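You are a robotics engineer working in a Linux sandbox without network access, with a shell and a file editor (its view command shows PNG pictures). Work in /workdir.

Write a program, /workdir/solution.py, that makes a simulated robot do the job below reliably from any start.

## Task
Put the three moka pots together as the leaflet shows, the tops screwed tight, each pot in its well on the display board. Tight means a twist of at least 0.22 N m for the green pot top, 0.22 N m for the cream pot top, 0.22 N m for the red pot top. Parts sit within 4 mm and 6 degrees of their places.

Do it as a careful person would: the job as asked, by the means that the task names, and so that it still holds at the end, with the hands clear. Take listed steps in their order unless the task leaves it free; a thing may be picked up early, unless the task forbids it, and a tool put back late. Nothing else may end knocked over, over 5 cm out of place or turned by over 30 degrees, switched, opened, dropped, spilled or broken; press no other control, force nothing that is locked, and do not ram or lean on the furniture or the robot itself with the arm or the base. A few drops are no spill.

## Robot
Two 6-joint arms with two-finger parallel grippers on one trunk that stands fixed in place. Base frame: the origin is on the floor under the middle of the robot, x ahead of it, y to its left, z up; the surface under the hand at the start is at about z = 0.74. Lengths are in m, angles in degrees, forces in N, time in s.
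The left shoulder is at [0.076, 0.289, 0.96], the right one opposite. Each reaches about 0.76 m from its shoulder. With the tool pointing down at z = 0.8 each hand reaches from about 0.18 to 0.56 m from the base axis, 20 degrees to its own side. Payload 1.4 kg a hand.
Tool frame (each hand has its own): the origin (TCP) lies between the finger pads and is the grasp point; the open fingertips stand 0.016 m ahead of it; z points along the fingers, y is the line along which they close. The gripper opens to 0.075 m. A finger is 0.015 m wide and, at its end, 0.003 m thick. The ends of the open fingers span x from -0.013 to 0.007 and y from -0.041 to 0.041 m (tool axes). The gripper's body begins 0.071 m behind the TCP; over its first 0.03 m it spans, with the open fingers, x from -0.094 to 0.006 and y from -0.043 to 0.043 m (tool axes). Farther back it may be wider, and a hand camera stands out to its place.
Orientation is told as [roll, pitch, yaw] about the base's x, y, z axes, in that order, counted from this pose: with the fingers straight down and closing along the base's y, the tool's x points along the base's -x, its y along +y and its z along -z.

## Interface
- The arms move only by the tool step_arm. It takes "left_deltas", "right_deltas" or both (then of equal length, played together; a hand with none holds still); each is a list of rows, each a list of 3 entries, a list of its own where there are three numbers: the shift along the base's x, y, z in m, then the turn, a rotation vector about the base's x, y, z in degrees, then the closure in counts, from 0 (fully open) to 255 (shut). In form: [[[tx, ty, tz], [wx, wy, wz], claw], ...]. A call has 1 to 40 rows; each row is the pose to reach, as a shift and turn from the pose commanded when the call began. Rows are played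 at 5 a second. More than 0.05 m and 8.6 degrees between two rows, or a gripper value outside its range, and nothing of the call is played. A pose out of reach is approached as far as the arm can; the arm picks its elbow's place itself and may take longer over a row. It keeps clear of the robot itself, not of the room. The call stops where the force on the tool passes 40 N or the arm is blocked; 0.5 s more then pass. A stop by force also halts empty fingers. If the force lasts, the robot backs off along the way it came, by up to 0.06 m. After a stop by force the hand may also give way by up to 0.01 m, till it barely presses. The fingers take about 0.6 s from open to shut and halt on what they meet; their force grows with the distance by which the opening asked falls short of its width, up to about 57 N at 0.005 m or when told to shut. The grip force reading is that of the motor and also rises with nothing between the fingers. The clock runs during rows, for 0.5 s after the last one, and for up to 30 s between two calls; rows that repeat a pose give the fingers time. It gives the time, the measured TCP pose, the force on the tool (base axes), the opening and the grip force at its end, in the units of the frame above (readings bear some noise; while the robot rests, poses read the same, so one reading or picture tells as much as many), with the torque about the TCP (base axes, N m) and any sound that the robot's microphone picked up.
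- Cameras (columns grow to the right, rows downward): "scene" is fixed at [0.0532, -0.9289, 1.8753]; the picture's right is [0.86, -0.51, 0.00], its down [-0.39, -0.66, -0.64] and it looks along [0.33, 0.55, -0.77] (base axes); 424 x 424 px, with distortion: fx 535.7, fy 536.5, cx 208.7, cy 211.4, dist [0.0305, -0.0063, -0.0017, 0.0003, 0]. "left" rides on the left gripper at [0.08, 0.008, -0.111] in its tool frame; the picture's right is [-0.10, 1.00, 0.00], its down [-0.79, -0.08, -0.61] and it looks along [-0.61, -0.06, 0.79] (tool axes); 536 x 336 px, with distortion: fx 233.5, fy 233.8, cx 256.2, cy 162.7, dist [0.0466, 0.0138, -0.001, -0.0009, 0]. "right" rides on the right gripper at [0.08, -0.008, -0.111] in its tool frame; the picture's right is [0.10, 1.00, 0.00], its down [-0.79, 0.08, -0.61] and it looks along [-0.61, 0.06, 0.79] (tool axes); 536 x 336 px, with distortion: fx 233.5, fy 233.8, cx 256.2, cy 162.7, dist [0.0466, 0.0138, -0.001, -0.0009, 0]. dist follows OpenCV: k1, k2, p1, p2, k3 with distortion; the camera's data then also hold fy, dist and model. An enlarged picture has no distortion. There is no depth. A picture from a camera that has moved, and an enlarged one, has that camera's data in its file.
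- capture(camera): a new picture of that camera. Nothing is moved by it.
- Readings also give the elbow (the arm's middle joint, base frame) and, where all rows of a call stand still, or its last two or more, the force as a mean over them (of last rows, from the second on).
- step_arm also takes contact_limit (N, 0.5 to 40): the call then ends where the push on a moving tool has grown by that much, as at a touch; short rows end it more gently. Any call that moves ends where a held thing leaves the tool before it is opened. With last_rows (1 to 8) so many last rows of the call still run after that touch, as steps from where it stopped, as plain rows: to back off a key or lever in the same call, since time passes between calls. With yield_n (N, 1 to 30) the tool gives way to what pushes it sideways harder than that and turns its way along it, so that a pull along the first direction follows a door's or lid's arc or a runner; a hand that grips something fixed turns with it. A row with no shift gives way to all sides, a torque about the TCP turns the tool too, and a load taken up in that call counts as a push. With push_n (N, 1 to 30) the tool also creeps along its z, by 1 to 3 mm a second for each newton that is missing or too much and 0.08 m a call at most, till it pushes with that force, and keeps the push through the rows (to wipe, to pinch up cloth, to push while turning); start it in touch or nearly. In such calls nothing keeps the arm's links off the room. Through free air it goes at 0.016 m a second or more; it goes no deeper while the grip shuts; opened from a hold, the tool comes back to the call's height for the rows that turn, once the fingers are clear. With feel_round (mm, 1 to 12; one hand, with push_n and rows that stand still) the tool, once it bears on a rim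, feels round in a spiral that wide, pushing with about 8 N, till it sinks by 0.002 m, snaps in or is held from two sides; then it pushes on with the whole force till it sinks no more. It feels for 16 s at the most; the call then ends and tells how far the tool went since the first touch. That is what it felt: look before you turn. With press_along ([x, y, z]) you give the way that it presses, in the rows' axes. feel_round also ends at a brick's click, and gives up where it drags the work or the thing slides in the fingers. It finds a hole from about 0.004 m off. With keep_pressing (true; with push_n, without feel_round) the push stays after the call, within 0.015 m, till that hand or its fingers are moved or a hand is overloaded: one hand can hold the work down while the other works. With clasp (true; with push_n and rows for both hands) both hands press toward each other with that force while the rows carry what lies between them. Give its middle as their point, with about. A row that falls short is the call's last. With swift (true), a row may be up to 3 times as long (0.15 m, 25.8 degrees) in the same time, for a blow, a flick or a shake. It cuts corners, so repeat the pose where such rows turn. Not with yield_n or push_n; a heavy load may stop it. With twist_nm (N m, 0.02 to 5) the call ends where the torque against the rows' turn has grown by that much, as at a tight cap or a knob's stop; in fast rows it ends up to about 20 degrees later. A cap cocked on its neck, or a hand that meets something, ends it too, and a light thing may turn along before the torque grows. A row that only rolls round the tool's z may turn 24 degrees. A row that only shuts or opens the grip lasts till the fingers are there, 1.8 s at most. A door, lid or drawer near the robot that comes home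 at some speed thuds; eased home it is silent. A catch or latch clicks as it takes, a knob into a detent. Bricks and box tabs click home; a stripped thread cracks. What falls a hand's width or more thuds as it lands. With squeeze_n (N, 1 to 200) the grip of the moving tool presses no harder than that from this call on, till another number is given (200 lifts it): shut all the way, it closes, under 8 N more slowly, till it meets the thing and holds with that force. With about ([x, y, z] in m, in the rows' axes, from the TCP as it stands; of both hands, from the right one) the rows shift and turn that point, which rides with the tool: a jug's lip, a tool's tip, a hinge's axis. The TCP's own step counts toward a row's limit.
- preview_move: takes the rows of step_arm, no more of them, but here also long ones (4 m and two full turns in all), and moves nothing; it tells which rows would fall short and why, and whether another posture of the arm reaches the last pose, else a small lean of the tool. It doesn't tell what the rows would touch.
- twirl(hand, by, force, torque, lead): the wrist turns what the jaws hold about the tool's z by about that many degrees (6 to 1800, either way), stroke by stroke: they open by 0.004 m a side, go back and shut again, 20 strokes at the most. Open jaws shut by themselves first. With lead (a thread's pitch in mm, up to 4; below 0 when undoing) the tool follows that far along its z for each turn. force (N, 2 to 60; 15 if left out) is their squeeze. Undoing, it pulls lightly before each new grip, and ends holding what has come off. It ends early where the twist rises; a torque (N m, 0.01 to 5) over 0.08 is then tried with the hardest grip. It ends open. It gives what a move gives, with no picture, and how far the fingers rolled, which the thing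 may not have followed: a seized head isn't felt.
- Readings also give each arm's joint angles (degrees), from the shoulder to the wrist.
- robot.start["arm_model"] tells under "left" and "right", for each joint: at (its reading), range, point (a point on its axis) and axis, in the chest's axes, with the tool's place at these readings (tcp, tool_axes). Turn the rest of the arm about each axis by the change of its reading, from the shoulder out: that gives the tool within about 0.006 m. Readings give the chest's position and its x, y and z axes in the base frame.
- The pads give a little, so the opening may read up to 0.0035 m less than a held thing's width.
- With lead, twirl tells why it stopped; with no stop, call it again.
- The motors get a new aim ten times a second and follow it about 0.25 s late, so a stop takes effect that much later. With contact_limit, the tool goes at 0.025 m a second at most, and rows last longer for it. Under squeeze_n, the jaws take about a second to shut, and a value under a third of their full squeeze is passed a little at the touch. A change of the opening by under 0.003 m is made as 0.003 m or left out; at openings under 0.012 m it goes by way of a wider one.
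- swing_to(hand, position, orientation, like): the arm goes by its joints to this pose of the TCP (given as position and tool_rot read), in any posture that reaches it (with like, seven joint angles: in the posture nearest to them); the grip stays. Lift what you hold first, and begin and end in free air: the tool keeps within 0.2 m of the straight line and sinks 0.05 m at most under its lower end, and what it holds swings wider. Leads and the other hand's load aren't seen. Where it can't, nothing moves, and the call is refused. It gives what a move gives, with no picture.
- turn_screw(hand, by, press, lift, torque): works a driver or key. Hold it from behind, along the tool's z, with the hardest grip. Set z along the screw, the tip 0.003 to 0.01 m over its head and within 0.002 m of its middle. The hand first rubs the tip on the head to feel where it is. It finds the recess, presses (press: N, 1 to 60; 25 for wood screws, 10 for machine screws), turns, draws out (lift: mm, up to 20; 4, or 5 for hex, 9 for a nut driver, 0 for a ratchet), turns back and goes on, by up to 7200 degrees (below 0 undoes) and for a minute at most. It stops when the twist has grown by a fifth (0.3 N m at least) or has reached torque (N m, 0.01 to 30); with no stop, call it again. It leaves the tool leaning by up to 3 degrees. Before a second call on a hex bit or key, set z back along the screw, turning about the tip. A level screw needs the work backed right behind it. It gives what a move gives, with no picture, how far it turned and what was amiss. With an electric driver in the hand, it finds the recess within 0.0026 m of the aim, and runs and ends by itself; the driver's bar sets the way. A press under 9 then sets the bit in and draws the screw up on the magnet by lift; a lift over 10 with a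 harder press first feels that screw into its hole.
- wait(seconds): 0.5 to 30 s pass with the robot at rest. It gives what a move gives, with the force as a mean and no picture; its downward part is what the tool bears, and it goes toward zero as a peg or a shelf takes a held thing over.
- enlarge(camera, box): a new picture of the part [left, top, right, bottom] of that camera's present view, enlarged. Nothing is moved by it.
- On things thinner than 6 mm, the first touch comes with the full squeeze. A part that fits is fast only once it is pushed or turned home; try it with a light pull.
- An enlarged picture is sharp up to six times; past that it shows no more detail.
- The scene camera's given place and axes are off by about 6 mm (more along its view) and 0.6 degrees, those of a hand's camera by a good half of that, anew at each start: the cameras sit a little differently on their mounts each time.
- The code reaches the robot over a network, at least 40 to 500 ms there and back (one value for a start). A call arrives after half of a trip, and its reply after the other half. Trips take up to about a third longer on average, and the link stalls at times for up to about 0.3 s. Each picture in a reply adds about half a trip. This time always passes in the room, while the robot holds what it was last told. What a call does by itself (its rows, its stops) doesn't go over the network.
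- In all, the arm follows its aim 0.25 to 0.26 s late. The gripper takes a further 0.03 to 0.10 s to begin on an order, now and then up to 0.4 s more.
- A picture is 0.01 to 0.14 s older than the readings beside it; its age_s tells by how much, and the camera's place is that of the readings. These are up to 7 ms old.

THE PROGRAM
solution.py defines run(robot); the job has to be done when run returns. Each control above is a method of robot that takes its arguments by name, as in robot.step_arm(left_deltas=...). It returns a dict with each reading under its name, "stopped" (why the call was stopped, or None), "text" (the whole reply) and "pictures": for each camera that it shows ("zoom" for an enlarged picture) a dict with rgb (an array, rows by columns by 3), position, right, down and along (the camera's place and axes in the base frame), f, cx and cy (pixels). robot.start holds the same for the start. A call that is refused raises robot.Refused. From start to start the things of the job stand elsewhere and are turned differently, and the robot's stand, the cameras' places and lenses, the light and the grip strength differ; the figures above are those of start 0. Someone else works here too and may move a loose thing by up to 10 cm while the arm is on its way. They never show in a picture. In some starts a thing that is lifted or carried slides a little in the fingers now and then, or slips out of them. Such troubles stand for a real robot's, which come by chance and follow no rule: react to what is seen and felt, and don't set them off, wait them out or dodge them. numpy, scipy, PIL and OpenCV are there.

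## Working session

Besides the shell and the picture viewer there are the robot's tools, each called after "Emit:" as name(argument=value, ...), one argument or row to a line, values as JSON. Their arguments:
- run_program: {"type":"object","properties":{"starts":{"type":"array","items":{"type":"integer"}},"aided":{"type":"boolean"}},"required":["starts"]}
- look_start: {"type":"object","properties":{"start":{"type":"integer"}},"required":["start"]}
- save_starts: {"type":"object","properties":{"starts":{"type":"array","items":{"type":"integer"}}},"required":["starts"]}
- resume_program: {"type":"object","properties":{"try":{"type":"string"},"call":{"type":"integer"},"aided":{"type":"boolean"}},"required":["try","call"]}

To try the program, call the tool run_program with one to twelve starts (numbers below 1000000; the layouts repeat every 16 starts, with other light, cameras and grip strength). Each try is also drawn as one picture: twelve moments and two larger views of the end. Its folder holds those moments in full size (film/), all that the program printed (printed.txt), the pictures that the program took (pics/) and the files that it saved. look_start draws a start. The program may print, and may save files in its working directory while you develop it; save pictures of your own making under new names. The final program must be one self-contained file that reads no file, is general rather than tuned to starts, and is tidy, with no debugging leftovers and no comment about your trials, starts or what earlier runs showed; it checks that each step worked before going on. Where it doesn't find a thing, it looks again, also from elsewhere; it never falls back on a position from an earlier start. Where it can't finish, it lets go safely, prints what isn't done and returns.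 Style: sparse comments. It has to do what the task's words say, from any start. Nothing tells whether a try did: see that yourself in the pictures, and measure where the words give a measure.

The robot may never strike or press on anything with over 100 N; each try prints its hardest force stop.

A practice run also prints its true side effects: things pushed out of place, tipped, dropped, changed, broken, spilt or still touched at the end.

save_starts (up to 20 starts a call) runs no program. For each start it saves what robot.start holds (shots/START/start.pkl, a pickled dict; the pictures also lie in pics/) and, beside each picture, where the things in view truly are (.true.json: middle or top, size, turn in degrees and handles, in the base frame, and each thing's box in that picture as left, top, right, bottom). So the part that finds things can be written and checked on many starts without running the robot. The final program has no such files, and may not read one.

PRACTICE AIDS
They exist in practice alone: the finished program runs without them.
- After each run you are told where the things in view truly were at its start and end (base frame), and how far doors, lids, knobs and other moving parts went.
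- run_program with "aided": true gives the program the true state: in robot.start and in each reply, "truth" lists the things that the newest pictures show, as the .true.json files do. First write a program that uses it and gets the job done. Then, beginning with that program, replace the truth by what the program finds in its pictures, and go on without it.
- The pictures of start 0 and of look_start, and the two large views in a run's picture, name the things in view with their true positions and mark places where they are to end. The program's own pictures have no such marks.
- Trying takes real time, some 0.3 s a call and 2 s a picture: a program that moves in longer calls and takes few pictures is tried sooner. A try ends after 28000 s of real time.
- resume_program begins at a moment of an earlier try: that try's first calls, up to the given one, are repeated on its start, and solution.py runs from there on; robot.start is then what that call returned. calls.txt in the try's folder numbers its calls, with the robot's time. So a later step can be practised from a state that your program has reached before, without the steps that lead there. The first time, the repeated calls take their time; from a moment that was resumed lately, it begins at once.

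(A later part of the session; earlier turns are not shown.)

Emit:
run_program(
  starts=[112,118,119,120,121,122],
)

```text
start 112: the program ran to its end; ended at 1142 s after 655 calls; force stops 0; side effects: none; picture: runs/030_start112/film.png
truly, at the start (base frame, m): beech display board middle [0.355, -0.156, 0.749], turned -93.0 degrees; small boiler middle [0.558, 0.042, 0.766], turned -31.0 degrees; small coffee funnel middle [0.638, -0.257, 0.762], turned -94.0 degrees; small filter plate middle [0.484, -0.089, 0.762], turned -87.0 degrees; green pot lid middle [0.403, -0.566, 0.754], turned 165.0 degrees; medium boiler middle [0.327, 0.13, 0.77], turned -156.0 degrees; medium coffee funnel middle [0.485, 0.139, 0.766], turned -80.0 degrees; medium filter plate middle [0.489, -0.169, 0.762], turned -87.0 degrees; cream pot lid middle [0.36, 0.243, 0.754], turned -81.0 degrees; large boiler middle [0.697, 0.085, 0.774], turned 73.0 degrees; large coffee funnel middle [0.563, -0.164, 0.776], turned -87.0 degrees; large filter plate middle [0.494, -0.249, 0.762], turned -87.0 degrees; red pot lid middle [0.571, 0.239, 0.754], turned -96.0 degrees; green pot top middle [0.576, -0.369, 0.773], turned -26.0 degrees; cream pot top middle [0.396, -0.447, 0.777], turned -156.0 degrees; red pot top middle [0.54, -0.53, 0.781], turned 58.0 degrees
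truly, at the end (base frame, m): beech display board middle [0.353, -0.156, 0.749], turned -93.0 degrees; small boiler middle [0.365, -0.021, 0.778], turned -136.0 degrees; green pot lid middle [0.365, -0.021, 0.869], turned -104.0 degrees; medium boiler middle [0.359, -0.15, 0.782], turned -144.0 degrees; cream pot lid middle [0.359, -0.15, 0.885], turned -127.0 degrees; large boiler middle [0.35, -0.287, 0.786], turned -111.0 degrees; red pot lid middle [0.351, -0.287, 0.901], turned -133.0 degrees; green pot top middle [0.364, -0.032, 0.827], turned -95.0 degrees; cream pot top middle [0.359, -0.161, 0.839], turned -95.0 degrees; red pot top middle [0.349, -0.298, 0.851], turned -94.0 degrees
green lid: the green lid is not where it was
all three pots are put together

start 118: the program ran to its end; ended at 1107 s after 672 calls; force stops 0; side effects: none; picture: runs/030_start118/film.png
truly, at the start (base frame, m): beech display board middle [0.338, -0.11, 0.749], turned -89.0 degrees; small boiler middle [0.457, 0.161, 0.766], turned 128.0 degrees; small coffee funnel middle [0.569, -0.225, 0.762], turned -39.0 degrees; small filter plate middle [0.461, -0.04, 0.762], turned -90.0 degrees; green pot lid middle [0.311, -0.55, 0.754], turned -67.0 degrees; medium boiler middle [0.341, 0.149, 0.77], turned -31.0 degrees; medium coffee funnel middle [0.572, -0.033, 0.766], turned -175.0 degrees; medium filter plate middle [0.461, -0.12, 0.762], turned -90.0 degrees; cream pot lid middle [0.348, 0.311, 0.754], turned 3.0 degrees; large boiler middle [0.631, 0.213, 0.774], turned 80.0 degrees; large coffee funnel middle [0.535, -0.12, 0.776], turned -90.0 degrees; large filter plate middle [0.461, -0.2, 0.762], turned -90.0 degrees; red pot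 lid middle [0.47, 0.303, 0.754], turned -66.0 degrees; green pot top middle [0.529, -0.336, 0.773], turned -4.0 degrees; cream pot top middle [0.329, -0.418, 0.777], turned 0.0 degrees; red pot top middle [0.455, -0.533, 0.781], turned 27.0 degrees
truly, at the end (base frame, m): beech display board middle [0.336, -0.11, 0.749], turned -89.0 degrees; small boiler middle [0.34, 0.026, 0.778], turned -2.0 degrees; green pot lid middle [0.341, 0.026, 0.869], turned 123.0 degrees; medium boiler middle [0.34, -0.105, 0.782], turned -62.0 degrees; cream pot lid middle [0.341, -0.104, 0.885], turned -56.0 degrees; large boiler middle [0.341, -0.241, 0.786], turned -103.0 degrees; red pot lid middle [0.343, -0.241, 0.901], turned -130.0 degrees; green pot top middle [0.341, 0.015, 0.827], turned -87.0 degrees; cream pot top middle [0.34, -0.116, 0.839], turned -88.0 degrees; red pot top middle [0.341, -0.251, 0.851], turned -90.0 degrees
medium boiler: stopped in row 1 (left hand): the held thing left the tool; the commanded pose is now the measured one
all three pots are put together

start 119: the program ran to its end; ended at 1054 s after 647 calls; force stops 0; side effects: none; picture: runs/030_start119/film.png
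truly, at the start (base frame, m): beech display board middle [0.275, -0.072, 0.749], turned -94.0 degrees; small boiler middle [0.43, 0.15, 0.766], turned -70.0 degrees; small coffee funnel middle [0.479, -0.171, 0.768], turned -99.0 degrees; small filter plate middle [0.431, -0.001, 0.762], turned -99.0 degrees; green pot lid middle [0.256, -0.494, 0.754], turned 106.0 degrees; medium boiler middle [0.344, 0.286, 0.77], turned 150.0 degrees; medium coffee funnel middle [0.536, 0.084, 0.766], turned 102.0 degrees; medium filter plate middle [0.418, -0.08, 0.762], turned -99.0 degrees; cream pot lid middle [0.301, 0.397, 0.754], turned 118.0 degrees; large boiler middle [0.473, 0.315, 0.774], turned 108.0 degrees; large coffee funnel middle [0.541, 0.167, 0.77], turned -164.0 degrees; large filter plate middle [0.406, -0.159, 0.762], turned -99.0 degrees; red pot lid middle [0.441, 0.436, 0.754], turned 72.0 degrees; green pot top middle [0.393, -0.517, 0.773], turned -111.0 degrees; cream pot top middle [0.308, -0.375, 0.777], turned -180.0 degrees; red pot top middle [0.465, -0.3, 0.781], turned -1.0 degrees
truly, at the end (base frame, m): beech display board middle [0.274, -0.072, 0.749], turned -94.0 degrees; small boiler middle [0.289, 0.062, 0.778], turned -138.0 degrees; green pot lid middle [0.29, 0.061, 0.869], turned 113.0 degrees; medium boiler middle [0.28, -0.067, 0.782], turned 148.0 degrees; cream pot lid middle [0.28, -0.067, 0.885], turned 138.0 degrees; large boiler middle [0.27, -0.203, 0.786], turned -58.0 degrees; red pot lid middle [0.27, -0.203, 0.901], turned -14.0 degrees; green pot top middle [0.288, 0.052, 0.827], turned -96.0 degrees; cream pot top middle [0.279, -0.078, 0.839], turned -94.0 degrees; red pot top middle [0.27, -0.214, 0.851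], turned -93.0 degrees
all three pots are put together

start 120: the program ran to its end; ended at 1165 s after 629 calls; force stops 1, the hardest at 47 N; side effects: none; picture: runs/030_start120/film.png
truly, at the start (base frame, m): beech display board middle [0.291, -0.014, 0.749], turned -87.0 degrees; small boiler middle [0.373, 0.41, 0.766], turned 55.0 degrees; small coffee funnel middle [0.485, -0.1, 0.768], turned -90.0 degrees; small filter plate middle [0.411, 0.06, 0.762], turned -90.0 degrees; green pot lid middle [0.273, -0.433, 0.754], turned 165.0 degrees; medium boiler middle [0.244, 0.25, 0.77], turned -93.0 degrees; medium coffee funnel middle [0.485, 0.06, 0.772], turned -90.0 degrees; medium filter plate middle [0.411, -0.02, 0.762], turned -90.0 degrees; cream pot lid middle [0.255, 0.428, 0.754], turned 18.0 degrees; large boiler middle [0.371, 0.276, 0.774], turned -106.0 degrees; large coffee funnel middle [0.509, 0.182, 0.77], turned 100.0 degrees; large filter plate middle [0.411, -0.1, 0.762], turned -90.0 degrees; red pot lid middle [0.628, 0.324, 0.754], turned -149.0 degrees; green pot top middle [0.439, -0.204, 0.773], turned 13.0 degrees; cream pot top middle [0.29, -0.332, 0.777], turned 11.0 degrees; red pot top middle [0.457, -0.366, 0.781], turned -68.0 degrees
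truly, at the end (base frame, m): beech display board middle [0.289, -0.014, 0.749], turned -87.0 degrees; small boiler middle [0.288, 0.122, 0.778], turned -100.0 degrees; green pot lid middle [0.273, -0.433, 0.754], turned 165.0 degrees; medium boiler middle [0.294, -0.007, 0.782], turned 148.0 degrees; cream pot lid middle [0.294, -0.006, 0.885], turned -75.0 degrees; large boiler middle [0.3, -0.145, 0.786], turned 170.0 degrees; red pot lid middle [0.628, 0.324, 0.754], turned -149.0 degrees; green pot top middle [0.288, 0.112, 0.827], turned -90.0 degrees; cream pot top middle [0.295, -0.018, 0.839], turned -86.0 degrees; red pot top middle [0.301, -0.156, 0.851], turned -88.0 degrees
green top: stopped in row 1 (left hand): the force on the tool passed its limit at 47 N (the readings are from after the stop); the commanded pose is now the measured one
red lid: no way was found to take the red lid
red lid: no way was found to take the red lid
green lid: no way was found to take the green lid
green lid: no way was found to take the green lid
red lid: no way was found to take the red lid
red lid: no way was found to take the red lid
green lid: no way was found to take the green lid
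green lid: no way was found to take the green lid
red lid: no way was found to take the red lid
red lid: no way was found to take the red lid
green lid: no way was found to take the green lid
green lid: no way was found to take the green lid
not done: red lid, green lid

start 121: the program ran to its end; ended at 1180 s after 624 calls; force stops 0; side effects: none; picture: runs/030_start121/film.png
truly, at the start (base frame, m): beech display board middle [0.247, 0.083, 0.749], turned -93.0 degrees; small boiler middle [0.573, 0.256, 0.766], turned 17.0 degrees; small coffee funnel middle [0.504, -0.092, 0.768], turned -86.0 degrees; small filter plate middle [0.419, 0.063, 0.762], turned -86.0 degrees; green pot lid middle [0.247, -0.44, 0.754], turned 3.0 degrees; medium boiler middle [0.334, 0.386, 0.77], turned -178.0 degrees; medium coffee funnel middle [0.493, 0.068, 0.772], turned -86.0 degrees; medium filter plate middle [0.424, -0.017, 0.762], turned -86.0 degrees; cream pot lid middle [0.223, 0.388, 0.754], turned -76.0 degrees; large boiler middle [0.412, 0.249, 0.774], turned 157.0 degrees; large coffee funnel middle [0.498, -0.012, 0.776], turned -86.0 degrees; large filter plate middle [0.43, -0.097, 0.762], turned -86.0 degrees; red pot lid middle [0.478, 0.368, 0.754], turned -22.0 degrees; green pot top middle [0.447, -0.245, 0.773], turned 3.0 degrees; cream pot top middle [0.261, -0.237, 0.777], turned 13.0 degrees; red pot top middle [0.398, -0.416, 0.781], turned 140.0 degrees
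truly, at the end (base frame, m): beech display board middle [0.246, 0.083, 0.749], turned -93.0 degrees; small boiler middle [0.259, 0.218, 0.778], turned 114.0 degrees; green pot lid middle [0.259, 0.217, 0.869], turned 147.0 degrees; medium boiler middle [0.25, 0.087, 0.782], turned 69.0 degrees; cream pot lid middle [0.25, 0.086, 0.885], turned 168.0 degrees; large boiler middle [0.243, -0.047, 0.786], turned -171.0 degrees; red pot lid middle [0.243, -0.047, 0.901], turned -82.0 degrees; green pot top middle [0.258, 0.207, 0.827], turned -94.0 degrees; cream pot top middle [0.249, 0.076, 0.839], turned -92.0 degrees; red pot top middle [0.243, -0.058, 0.851], turned -92.0 degrees
all three pots are put together

start 122: the program ran to its end; ended at 1288 s after 631 calls; force stops 0; side effects: none; picture: runs/030_start122/film.png
truly, at the start (base frame, m): beech display board middle [0.316, -0.137, 0.749], turned 93.0 degrees; small boiler middle [0.475, 0.18, 0.766], turned 158.0 degrees; small coffee funnel middle [0.53, -0.127, 0.768], turned -83.0 degrees; small filter plate middle [0.436, 0.022, 0.762], turned -83.0 degrees; green pot lid middle [0.427, -0.495, 0.754], turned -40.0 degrees; medium boiler middle [0.67, 0.159, 0.77], turned 126.0 degrees; medium coffee funnel middle [0.509, 0.032, 0.772], turned -83.0 degrees; medium filter plate middle [0.446, -0.057, 0.762], turned -83.0 degrees; cream pot lid middle [0.325, 0.319, 0.754], turned -42.0 degrees; large boiler middle [0.282, 0.183, 0.774], turned 113.0 degrees; large coffee funnel middle [0.519, -0.048, 0.776], turned -83.0 degrees; large filter plate middle [0.456, -0.136, 0.762], turned -83.0 degrees; red pot lid middle [0.449, 0.329, 0.754], turned -178.0 degrees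; green pot top middle [0.483, -0.307, 0.773], turned -171.0 degrees; cream pot top middle [0.307, -0.388, 0.777], turned -174.0 degrees; red pot top middle [0.575, -0.464, 0.781], turned -75.0 degrees
truly, at the end (base frame, m): beech display board middle [0.314, -0.136, 0.749], turned 92.0 degrees; small boiler middle [0.315, -0.273, 0.778], turned 45.0 degrees; green pot lid middle [0.314, -0.273, 0.869], turned -5.0 degrees; medium boiler middle [0.309, -0.142, 0.782], turned -27.0 degrees; cream pot lid middle [0.309, -0.143, 0.885], turned -117.0 degrees; large boiler middle [0.305, -0.007, 0.786], turned -137.0 degrees; red pot lid middle [0.305, -0.007, 0.901], turned 126.0 degrees; green pot top middle [0.314, -0.262, 0.827], turned 94.0 degrees; cream pot top middle [0.308, -0.132, 0.839], turned 93.0 degrees; red pot top middle [0.304, 0.004, 0.851], turned 92.0 degrees
all three pots are put together
```

View /workdir/runs/030_start120/film.png

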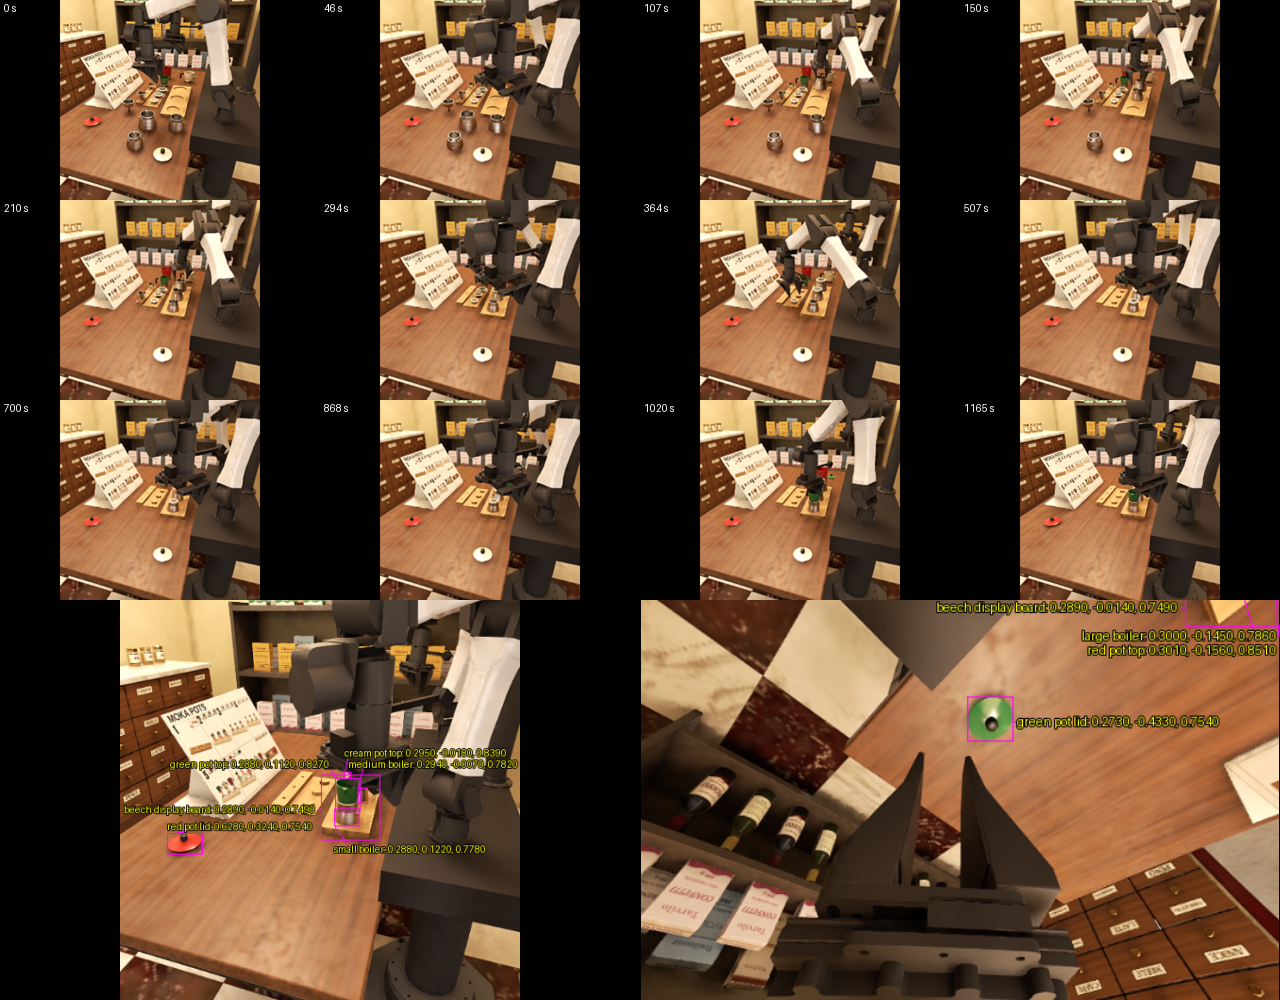

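```bash
cd /workdir && ls runs/030_start120 runs/030_start120/pics | head -30; ls runs/030_start120/pics | wc -l; grep -n "47 N\|stopped" runs/030_start120/calls.txt | head; tail -60 runs/030_start120/calls.txt | cut -c1-200; cat rep.py | head -80; cat t14.py
```

```text
runs/030_start120:
calls.txt
film
film.png
pics
printed.txt
solution.py

runs/030_start120/pics:
000_left.json
000_left.png
000_right.json
000_right.png
000_scene.json
000_scene.png
004_scene.json
004_scene.png
005_zoom.json
005_zoom.png
006_zoom.json
006_zoom.png
007_zoom.json
007_zoom.png
008_zoom.json
008_zoom.png
009_zoom.json
009_zoom.png
010_zoom.json
010_zoom.png
011_zoom.json
264
570 1055.2 s step_arm
571 1056.8 s step_arm
572 1057.9 s step_arm
573 1059.3 s step_arm
574 1065.4 s step_arm
575 1065.6 s enlarge
576 1067.1 s step_arm
577 1072.9 s step_arm
578 1074.3 s step_arm
579 1075.4 s step_arm
580 1077.2 s step_arm
581 1078.8 s step_arm
582 1080.0 s step_arm
583 1080.4 s capture
584 1083.6 s step_arm
585 1085.2 s step_arm
586 1087.9 s step_arm
587 1089.5 s step_arm
588 1093.8 s step_arm
589 1094.0 s capture
590 1095.7 s step_arm
591 1097.2 s step_arm
592 1097.5 s enlarge
593 1099.6 s step_arm
594 1100.8 s step_arm
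595 1103.1 s step_arm
596 1104.5 s step_arm
597 1108.4 s step_arm
598 1108.7 s capture
599 1110.3 s step_arm
600 1110.6 s capture
601 1112.1 s step_arm
602 1113.5 s step_arm
603 1113.9 s enlarge
604 1115.7 s step_arm
605 1117.1 s step_arm
606 1118.3 s step_arm
607 1119.9 s step_arm
608 1120.2 s enlarge
609 1123.4 s step_arm
610 1125.0 s step_arm
611 1127.8 s step_arm
612 1129.7 s step_arm
613 1132.5 s step_arm
614 1134.9 s step_arm
615 1137.6 s step_arm
616 1138.7 s step_arm
617 1141.4 s step_arm
618 1142.4 s step_arm
619 1145.0 s step_arm
620 1146.1 s step_arm
621 1148.8 s step_arm
622 1149.9 s step_arm
623 1152.6 s step_arm
624 1153.6 s step_arm
625 1156.4 s step_arm
626 1157.4 s step_arm
627 1160.2 s step_arm
628 1161.2 s step_arm
629 1165.2 s step_arm
# replay of a recorded try: replay(folder, upto picture, hook)
from off import *
import os
from PIL import Image
class End(BaseException): pass
class Replay:
    class Refused(Exception): pass
    def __init__(s,d,upto):
        s.start,s.rec=pickle.load(open(f'/workdir/runs/{d}/rec.pkl','rb'));s.i=0;s.upto=upto;s.last=None;s.p=0
        s.files=sorted([f for f in glob.glob(f'/workdir/runs/{d}/pics/*.png') if not os.path.basename(f).startswith('000_')],key=lambda f:int(os.path.basename(f).split('_')[0]))
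    def step_arm(s,**k):
        if s.i<len(s.rec) and s.rec[s.i][0]=='step_arm': s.last=s.rec[s.i][2];s.i+=1
        return s.last
    def capture(s,**k):
        while s.i<len(s.rec) and not s.rec[s.i][2]['pictures']: s.i+=1
        if s.i>=len(s.rec) or s.p>=s.upto: raise End
        r=s.rec[s.i][2];s.i+=1;s.p+=1;s.truth=r.get('truth')
        return {**r,'pictures':{c:{**p,'rgb':np.array(Image.open(s.files[p['rgb']-1]).convert('RGB'))} for c,p in r['pictures'].items()}}
    enlarge=capture
def overlay(room,shot,s=1):
    im=None;back=inv(shot.pose)
    for t,T,bl in shot.camera.in_view(shot.view,room.known) if shot.angles is None or shot.angles is shot.camera.parent.angles else [(t,back@t.pose,()) for t in room.known]:
        im=draw(shot.view,visible_outline(shot.view,t.shape,T,bl)[0],im,s)
    return im if im is not None else shot.view.rgb.astype(np.uint8)
def replay(d,upto,show=(),verbose=()):
    R=Replay(d,upto);job=Job(R);ims=[];learn=Room.learn
    def L(room,shots,*a,**k):
        r=learn(room,shots,*a,**k)
        if R.p in show and len(shots)==1:
            ims.append(overlay(room,shots[0],int(os.environ.get("S",1))));print(R.p,{t.shape.name:'%.2f %.2f %d'%s for t,s in r.items()})
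        job.shots=shots
        return r
    Room.learn=L
    try: job.work()
    except End: pass
    except Trouble as e: print(e)
    Room.learn=learn
    if ims:
        if os.path.exists('tmp/a.png'): os.remove('tmp/a.png')
        mont(ims,'tmp/a.png',min(3,len(ims)),1)
    return job
if __name__=="__main__" and len(sys.argv)>2:
    ps=list(map(int,sys.argv[2:]));replay(sys.argv[1],max(ps),ps)
def tname(n):
    k=n.split()[-1]
    return 'display board' if k=='board' else n if k not in KINDS else n.split()[0]+' '+k
def shots_at(d,ps):
    R=Replay(d,1e9);room=Room(R);tr={};p=0;want={}
    for k,kw,r in R.rec:
        if k=='step_arm': last=r
        if r['pictures']:
            p+=1
            if p<=max(ps):
                for x in r.get('truth') or (): tr[tname(x['name'])]=x
            if p in ps: want[p]=(kw['camera'],last,{**list(r['pictures'].values())[0],'rgb':np.array(Image.open(R.files[p-1]).convert('RGB'))})
    room.known=[t.put(tpose(tr[t.shape.name]),spread(1,1,.3,.05,.05,.5*(t is room.board))) for t in [room.board]+room.parts if t.shape.name in tr and tr[t.shape.name]['tilt']<5]
    shots=[]
    for p in ps:
        c,last,pic=want[p];a=room.arms[c=='right'];a.note(last);a.camera.picture=lambda box=None:View(pic);shots.append(Shot(a.picture(),a.camera));room.learn(shots[-1:])
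    room.learn(shots)
    return room,shots,tr
import sys;sys.path.insert(0,'/workdir')
from rep import *
import off
exec(open('/workdir/dev.py').read(),off.__dict__)
if os.environ.get('X'): exec(open('/workdir/'+os.environ['X']).read(),off.__dict__)
R=Replay(sys.argv[1],int(sys.argv[2]))
try: off.run(R)
except End: pass
print('\n'.join(l[:170] for l in off._log[-int(sys.argv[3]):]))
```

```bash
cd /workdir && cat dev.py && cat src/h_room.py && cat runs/030_start120/printed.txt | head -3
```

```text
# ======================= development harness (not part of the solution)
import pickle,time,traceback,sys
np.set_printoptions(precision=1,suppress=True,linewidth=220,sign=' ')
cv2.setNumThreads(1)
def _tname(n):
    k=n.split()[-1]
    if k=='board': return 'display board'
    if k not in KINDS: return n
    return n.split()[0]+' '+k
def _tpose(t):
    c=np.array(t['centre']);c[2]=t['foot_top_z'][0];R=rot_z(t['yaw']*DEG)
    if 'pot top' in t['name']: c-=R@(.011,0,0)
    return pose(c,R)
class Spy:
    def __init__(s,robot): s.r=robot;s.start=robot.start;s.Refused=robot.Refused;s.truth={};s.n=0;s.pics=0;s.t=0;s.rec=[];s.note(s.start)
    def note(s,r):
        t=r.get('truth');s.t=r.get('t',s.t)
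        if t:
            for x in (t['things'] if isinstance(t,dict) else t): s.truth[_tname(x['name'])]=x
        extra={k:v for k,v in r.items() if not k.startswith(('left','right','chest')) and k not in('t','text','pictures','truth','arm_model','stops so far') and v}
        if extra: LOG('EVENT',extra)
        return r
    def __getattr__(s,k):
        def f(**kw):
            s.n+=1;r=getattr(s.r,k)(**kw);s.pics+=bool(r.get('pictures'))
            s.rec.append((k,kw,{**r,'pictures':{c:{**p,'rgb':s.pics} for c,p in r.get('pictures',{}).items()}}))
            return s.note(r)
        return f
_log=[];_S=None
def LOG(*a):
    _log.append(('#%d p%d t%.0f '%(_S.n,_S.pics,_S.t) if _S else '')+' '.join(map(str,a)))
def _wrap(cls,name,before=None,after=None):
    f=getattr(cls,name)
    def g(*a,**k):
        if before: before(*a,**k)
        try: r=f(*a,**k)
        except Trouble as e:
            if not getattr(e,'told',0): e.told=1;LOG('TROUBLE in',name,e)
            raise
        if after: after(r,*a,**k)
        return r
    setattr(cls,name,g)
def _tilt(T): return math.acos(min(1,T[2,2]))/DEG
def _cmp(t):
    tr=_S.truth.get(t.shape.name);s='%s %s tilt %.1f'%(t.shape.name,t.at*1e3,_tilt(t.pose))+(' yaw %.0f'%(yaw_of(t.pose)/DEG) if t.shape.kind in('top','board','boiler') else '')
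    if tr: s+=' | err %s tilt %s yaw %.0f'%((t.at-_tpose(tr)[:3,3])*1e3,tr['tilt'],tr['yaw'])
    return s
def _arm(a): return '%s lag %s %.1f F %s Tz %.2f gap %.1f'%(a.name[0],(a.read[:3,3]-a.command[:3,3])*1e3,rotvec(a.read[:3,:3]@a.command[:3,:3].T)[2]/DEG,a.force,a.torque[2],a.gap*1e3)
_sights={};_tw=[]
def _learned(r,room,*a,**k): _sights.clear();_sights.update(r)
def _looked(r,room,arm,at,box=None):
    for t in at: t is room.board and _sights.get(t,(0,))[0]>.5 or LOG('  see','%.2f %.2f'%_sights.get(t,(0,0))[:2],_cmp(t),'slid %s'%(motion(_ih[0],t.local,np.array([0,0,-.012]))*([1e3]*3+[1/DEG]*3))[:5] if t.held else '')
    bad=[t.shape.name+' %.2f'%s.quality for t,s in _sights.items() if s.share>.5 and not s.credible]
    if bad or not at: LOG('  credible',sum(s.credible for s in _sights.values()),'doubt',bad)
def _identified(r,room,shots,wanted,*a):
    e={t.shape.name:(t.at-_tpose(_S.truth[t.shape.name])[:3,3])*1e3 for t in wanted if t in room.known and t.shape.name in _S.truth}
    LOG('identify',len(shots),'missing',[t.shape.name for t in wanted if t not in room.known],'WRONG '*any(norm(v)>25 for v in e.values())+str([n for n,v in e.items() if norm(v)>25]),'median err',np.median(list(e.values()),0) if e else '')
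def _stroked(r,j,arm,how,*a):
    b=_S.truth.get(how.base.shape.name);LOG(' stroke',' '.join('%.0f'%(x/DEG) for x in a[:2]),'%.2f'%r,*_tw[1:],'press %.0f'%(how.press*1e3),'boiler yaw before',b and b['yaw'])
def _sits(r,how,*a,**k):
    off=how.misfit(*a,**k)[0]
    if norm(off)<.03 and not how.part.held: LOG(' seated' if r else ' NOT SEATED',how.part.shape.name,off*1e3,'%.1f'%_tilt(inv(how.base.pose)@how.part.pose),'base',_cmp(how.base))
_rc={};_limit=[6,12]
def _recov(j,arm,how):
    LOG('RECOVER');_rc[how.part]=_rc.get(how.part,0)+1
    if _rc[how.part]>=_limit[0]: how.failures=99
    if sum(_rc.values())>_limit[1]: raise RuntimeError('dev abort')
_wrap(Room,'learn',None,_learned);_wrap(Room,'look',None,_looked);_wrap(Room,'identify',None,_identified)
_wrap(Planner,'taking',None,lambda p,j,how:LOG('PICK',how.part.shape.name,p.arm.name,'tilt %.0f yaw %.0f cost %.0f'%(p.tilt/DEG,p.yaw/DEG,p.cost)))
_wrap(Planner,'putting',None,lambda p,j,*a:LOG(' put',p[0] and (p[0][0]*1e3,round(p[0][1]/DEG)),'yaw %.0f'%(p[1]/DEG)))
_wrap(Room,'retrieve',None,lambda r,room,shots,t,*s:LOG('retrieve',t in room.known,_cmp(t)))
_wrap(Handling,'sits',None,_sits);_wrap(Job,'mount');_wrap(Job,'recover',_recov);_wrap(Job,'look_round',lambda j,p:LOG('FIND',p*1e3));_wrap(Job,'set_down',lambda *a:LOG('EVENT set down'))
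_wrap(Job,'stroke',lambda *a:_tw.clear(),_stroked);_wrap(Job,'turn',lambda j,how,**k:LOG('TURN',how.part.shape.name))
_wrap(Arm,'play',None,lambda r,a,*x,**k:_tw.append('%.2f/%.1f/%.0f'%(a.torque[2],rotvec(a.read[:3,:3]@a.command[:3,:3].T)[2]/DEG,a.force[2])))
_wrap(Arm,'creep',None,lambda r,a,T,**k:LOG('  creep miss',(a.pose[:3,3]-T[:3,3])*1e3,_arm(a)))
_wrap(Arm,'stir',None,lambda r,a,*x:LOG('  STIR',_arm(a)))
_wrap(Job,'hold',None,lambda r,j,a,how:LOG('  hold %.1f'%((a.gap-how.width)*1e3),_arm(a)))
_ih=[np.eye(4)]
_wrap(Job,'pick',None,lambda r,j,how:_ih.__setitem__(0,how.part.local.copy()))
_wrap(Job,'check',lambda j,a,how,*x:abs(a.gap-_g[0])>.0005 and (LOG('  GAP %.1f -> %.1f'%(_g[0]*1e3,a.gap*1e3)),_g.__setitem__(0,a.gap)));_g=[0]
_wrap(Job,'hold',None,lambda r,j,a,how:_g.__setitem__(0,a.gap));_wrap(Job,'press_home',lambda *a:LOG('EVENT press home'))
_judge=judge;_sc=[]
def judge(shots,shape,T,*a):
    s=_judge(shots,shape,T,*a);t=_S.truth.get(shape.name)
    if t: _sc.append((s,norm(apply(T,shape.mark/2)-t['centre'])*1e3,_tilt(T)))
    return s
_wrap(Room,'retrieve',lambda *a:_sc.clear(),lambda *a:LOG('scores',*['%.2f d%.0f t%.0f;'%s for s in sorted(_sc)[::-1][:2]+[s for s in sorted(_sc)[::-1] if s[1]>30][:1]]))
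def _verdict():
    T=_S.truth;b=T.get('display board');out=[]
    for i in range(3 if b else 0):
        w=apply(_tpose(b),Board.wells[i]);h=.752+.052+.008*i
        for k,z in zip(KINDS,(.752,.7612,h-.0016,h-.01,h-.01+.061+.008*i)):
            t=T[Round(k,i).name];d=(_tpose(t)[:3,3]-(*w[:2],z))*1e3
            if KINDS.index(k)>KINDS.index(UPTO): continue
            if norm(d)>3.3 or t['tilt']>3 or (k=='top' and abs(wrap((t['yaw']-b['yaw'])*DEG))>4*DEG): out.append('%s %s tilt %s yaw %.0f'%(Round(k,i).name,d,t['tilt'],t['yaw']-b['yaw']))
    return out
UPTO='lid';_run=run
def run(robot):
    global _S
    _S=Spy(robot);t0=time.process_time()
    try: _run(_S)
    except Exception: LOG('CRASH',traceback.format_exc());print(traceback.format_exc()[-500:])
    LOG('END cpu %.0f'%(time.process_time()-t0),_verdict());open('log.txt','w').write('\n'.join(_log)+'\n')
    pickle.dump((_S.start,_S.rec),open('rec.pkl','wb'))


AREA = np.array([(*xy, TABLE + z) for xy in GRID[25:-30:16, 30:-30:16].reshape(-1, 2) for z in (0, 0.07)])
RACK_FEET = {"funnel": (0, 0.006), "plate": (0.018,)}
ANY_FOOT = (0, 0.006, 0.012, 0.019)
CLOSE = (135, 15, 403, 183)


class Room:
    """What is known of the robot's errors and of the things."""

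    def __init__(self, robot):
        self.robot, self.estimate = robot, Filter()
        self.arms = [Arm(robot, self.estimate, name) for name in ("left", "right")]
        self.scene = Camera(self.estimate, robot, "scene")
        self.scene.put(View(robot.start["pictures"]["scene"]).given, spread(6, 6, 6, 0.5, 0.5, 0.5))
        self.board, self.leaflet = Frame(self.estimate, Board()), Frame(self.estimate, Leaflet())
        self.pots = [{kind: Frame(self.estimate, Round(kind, size)) for kind in KINDS} for size in range(3)]
        self.parts = [part for pot in self.pots for part in pot.values()]
        self.things, self.known = [self.leaflet, self.board, *self.parts], []
        self.feet = {part: RACK_FEET.get(part.shape.kind, (0,)) for part in self.parts}

    def nearest_arm(self, point):
        return min(self.arms, key=lambda arm: norm(point - arm.chain.base))

    def hidden_by(self, arm, q):
        """The share of the table that the scene camera misses with the arm at these angles."""
        view = View(self.robot.start["pictures"]["scene"])
        view.cover([apply(inv(view.given), corners) for corners in arm.solids(q)])
        return 1 - sample(view.clear, view.project(apply(inv(view.given), AREA))).mean()

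    def overview(self):
        view = self.scene.mosaic(AREA)
        view.cover([apply(inv(view.given), corners) for arm in self.arms for corners in arm.solids()])
        return Shot(view, self.scene)

    def placed(self):
        """All things that stand somewhere, the lost ones where they were seen last."""
        return [thing for thing in self.things if thing.local is not None and not thing.held]

    def lose(self, *things):
        self.known = [thing for thing in self.known if thing not in things]
        for thing in things:
            if isinstance(thing.parent, Frame):
                thing.put(thing.pose, np.zeros((6, 6)))

    def masked(self, shots):
        return [shot.without(part for part in self.parts if part in self.known) for shot in shots]

    def adopt(self, shots, guesses, least):
        """Gives each thing the guessed place that the pictures bear out best, unless another has it."""
        scores = [judge(shots, thing.shape, T, self.known, 4 if thing is self.board else 2) for thing, T, _ in guesses]
        adopted = []
        for score, (thing, T, cov) in sorted(zip(scores, guesses), key=lambda s: -s[0]):
            vacant = all(norm((T[:3, 3] - o.at)[:2]) > 0.8 * (thing.shape.radius + o.shape.radius) for o in adopted)
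            if score > least and vacant and thing not in adopted:
                adopted.append(thing.put(T, cov))
        self.known += adopted

    def standing(self, shots, part):
        feet = self.feet[part]
        cov = spread(10, 10, 3, 1, 1, 0) if len(feet) > 1 else spread(10, 10, 0.3, 0.05, 0.05, 0)
        return [(part, T, cov) for foot in feet for T in round_guesses(shots, part.shape, TABLE + foot)]

    def identify(self, shots, wanted):
        self.lose(*wanted)
        cov, rest = spread(10, 10, 0.3, 0.05, 0.05, 1.5), self.masked(shots)
        if self.leaflet in wanted:
            guesses = [leaflet_guess(some, self.leaflet.shape) for some in (shots[:1], shots)]
            self.adopt(shots, [(self.leaflet, T, cov) for T in guesses], -1)
        if self.board in wanted:
            self.adopt(shots, [(self.board, T, cov) for T in board_guesses(shots, self.board.shape)], 0.25)
        self.adopt(rest, [guess for part in self.parts if part in wanted for guess in self.standing(rest, part)], 0.33)
        self.learn(shots)

    def calibrate(self, arm, shots):
        """Learns an arm's errors anew, beginning with the picture that lets all of them fit best."""
        arm.chain.forget()
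        start, outcomes = self.estimate.state(), []
        for k in range(len(shots)):
            self.estimate.restore(*start)
            sights = [sight for shot in shots[k:] + shots[:k] for sight in self.learn([shot], handles=False).values()]
            outcomes.append((sum(s.quality * s.share for s in sights if s.credible), self.estimate.state()))
        self.estimate.restore(*max(outcomes, key=lambda outcome: outcome[0])[1])

    def retrieve(self, shots, part, seat, under):
        """Finds a lost part near its last place: in its seat, where it hides what is under it, standing or lying."""
        sight = self.learn(shots).get(self.board)
        if sight and sight.share > 0.5 and not sight.credible:
            self.lose(self.board)
        if norm((part.at - seat)[:2]) < 0.05:
            bare = 0.4 if under is self.board else judge(shots, under.shape, under.pose, set(self.known) - {under}, 2)
            self.adopt(shots, [(part, above(T, part.shape.neck * norm(T[:2, 2])), spread(2, 2, 2.5, 4, 4, 0))
                               for T in tilted(pose(seat), part.mark)], max(bare, 0.3) + 0.07)
        rest, self.feet[part] = self.masked(shots), ANY_FOOT
        guesses = [guess for guess in self.standing(rest, part) if norm(guess[1][:2, 3] - part.at[:2]) < 0.2]
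        if part not in self.known:
            self.adopt(rest, guesses, 0.5)
        if part not in self.known:
            postures = [*itertools.product(part.shape.leans, (0, Board.height)), (18 * DEG, 0), (35 * DEG, 0)]
            guesses += [(part, T, spread(4, 4, 3, 6, 6, 6)) for lean, foot in postures
                        for T in lying_guesses(rest, part.shape, lean, (*part.at[:2], TABLE + foot))]
            self.adopt(rest, guesses, 0.3)
        self.learn(shots)

    def learn(self, shots, doubted=(), handles=True):
        sights, things = {}, [thing for thing in self.known if thing is not self.leaflet]
        for shot in shots:
            for thing, sight in shot.observe(things, doubted).items():
                if sight.credible or thing not in sights:
                    sights[thing] = sight
        for thing, sight in sights.items():
            if handles and sight.credible and thing.shape.kind == "top":
                turn, contrast = handle_turn(shots, thing)
                if contrast > 0.25:
                    thing.local = thing.local @ pose(R=rot_z(turn))
        return sights

    def look(self, arm, at, box=None):
        """Learns from a new picture, which has to show these things; gives the poorest quality of their fits."""
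        shot = Shot(arm.picture(box), arm.camera)
        sights = self.learn([shot], [thing for thing in at if not thing.held], box is None)

        def amiss(thing):
            return thing in sights and sights[thing].share > 0.25 and not sights[thing].credible

        for thing in filter(amiss, at):
            self.estimate.loosen(thing, spread(5, 5, 0, 0, 0, 1) if thing is self.board else spread(5, 5, 4, 6, 6, 6))
            arm.chain.drift(0.1)
            sights = self.learn([shot], [thing], box is None)
            if amiss(thing):
                self.lose(thing)
                raise Trouble(f"the {thing.shape.name} is not where it was")
        return min(sights[thing].quality * sights[thing].credible if thing in sights else 0.0 for thing in at)

    def load(self, arm):
        return next((apply(part.local, part.shape.hull) for part in self.parts if part.parent is arm.chain), None)

    def clearance(self, poses, gap, load=None, ignore=()):
        """For each pose of a hand, the least distance from it and its load to anything else."""
        centres, radii = Gripper(gap).balls()
        if load is not None:
            centres, radii = np.vstack([centres, load]), np.vstack([radii, np.zeros((len(load), 1))])
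        pts = np.array([apply(T, centres) for T in poses])
        x, y, z = np.moveaxis(pts - self.robot.start["chest position"], 2, 0)
        shelf = np.max([x - 0.15, np.abs(y) - 0.4, z + 0.07], 0)
        shoulders = np.maximum(np.hypot(x - Chain.foot[0], np.abs(y) - Chain.foot[1]) - 0.05, z - 0.07)
        distances = [shelf, shoulders, pts[..., 2] - TABLE + 0.1 * (radii[:, 0] == 0)]
        distances += [thing.shape.distance(apply(inv(thing.pose), pts))
                      for thing in self.placed() if thing not in ignore]
        return (np.min(distances, 0) - radii[:, 0]).min(1)
green top: stopped in row 1 (left hand): the force on the tool passed its limit at 47 N (the readings are from after the stop); the commanded pose is now the measured one
red lid: no way was found to take the red lid
red lid: no way was found to take the red lid
```

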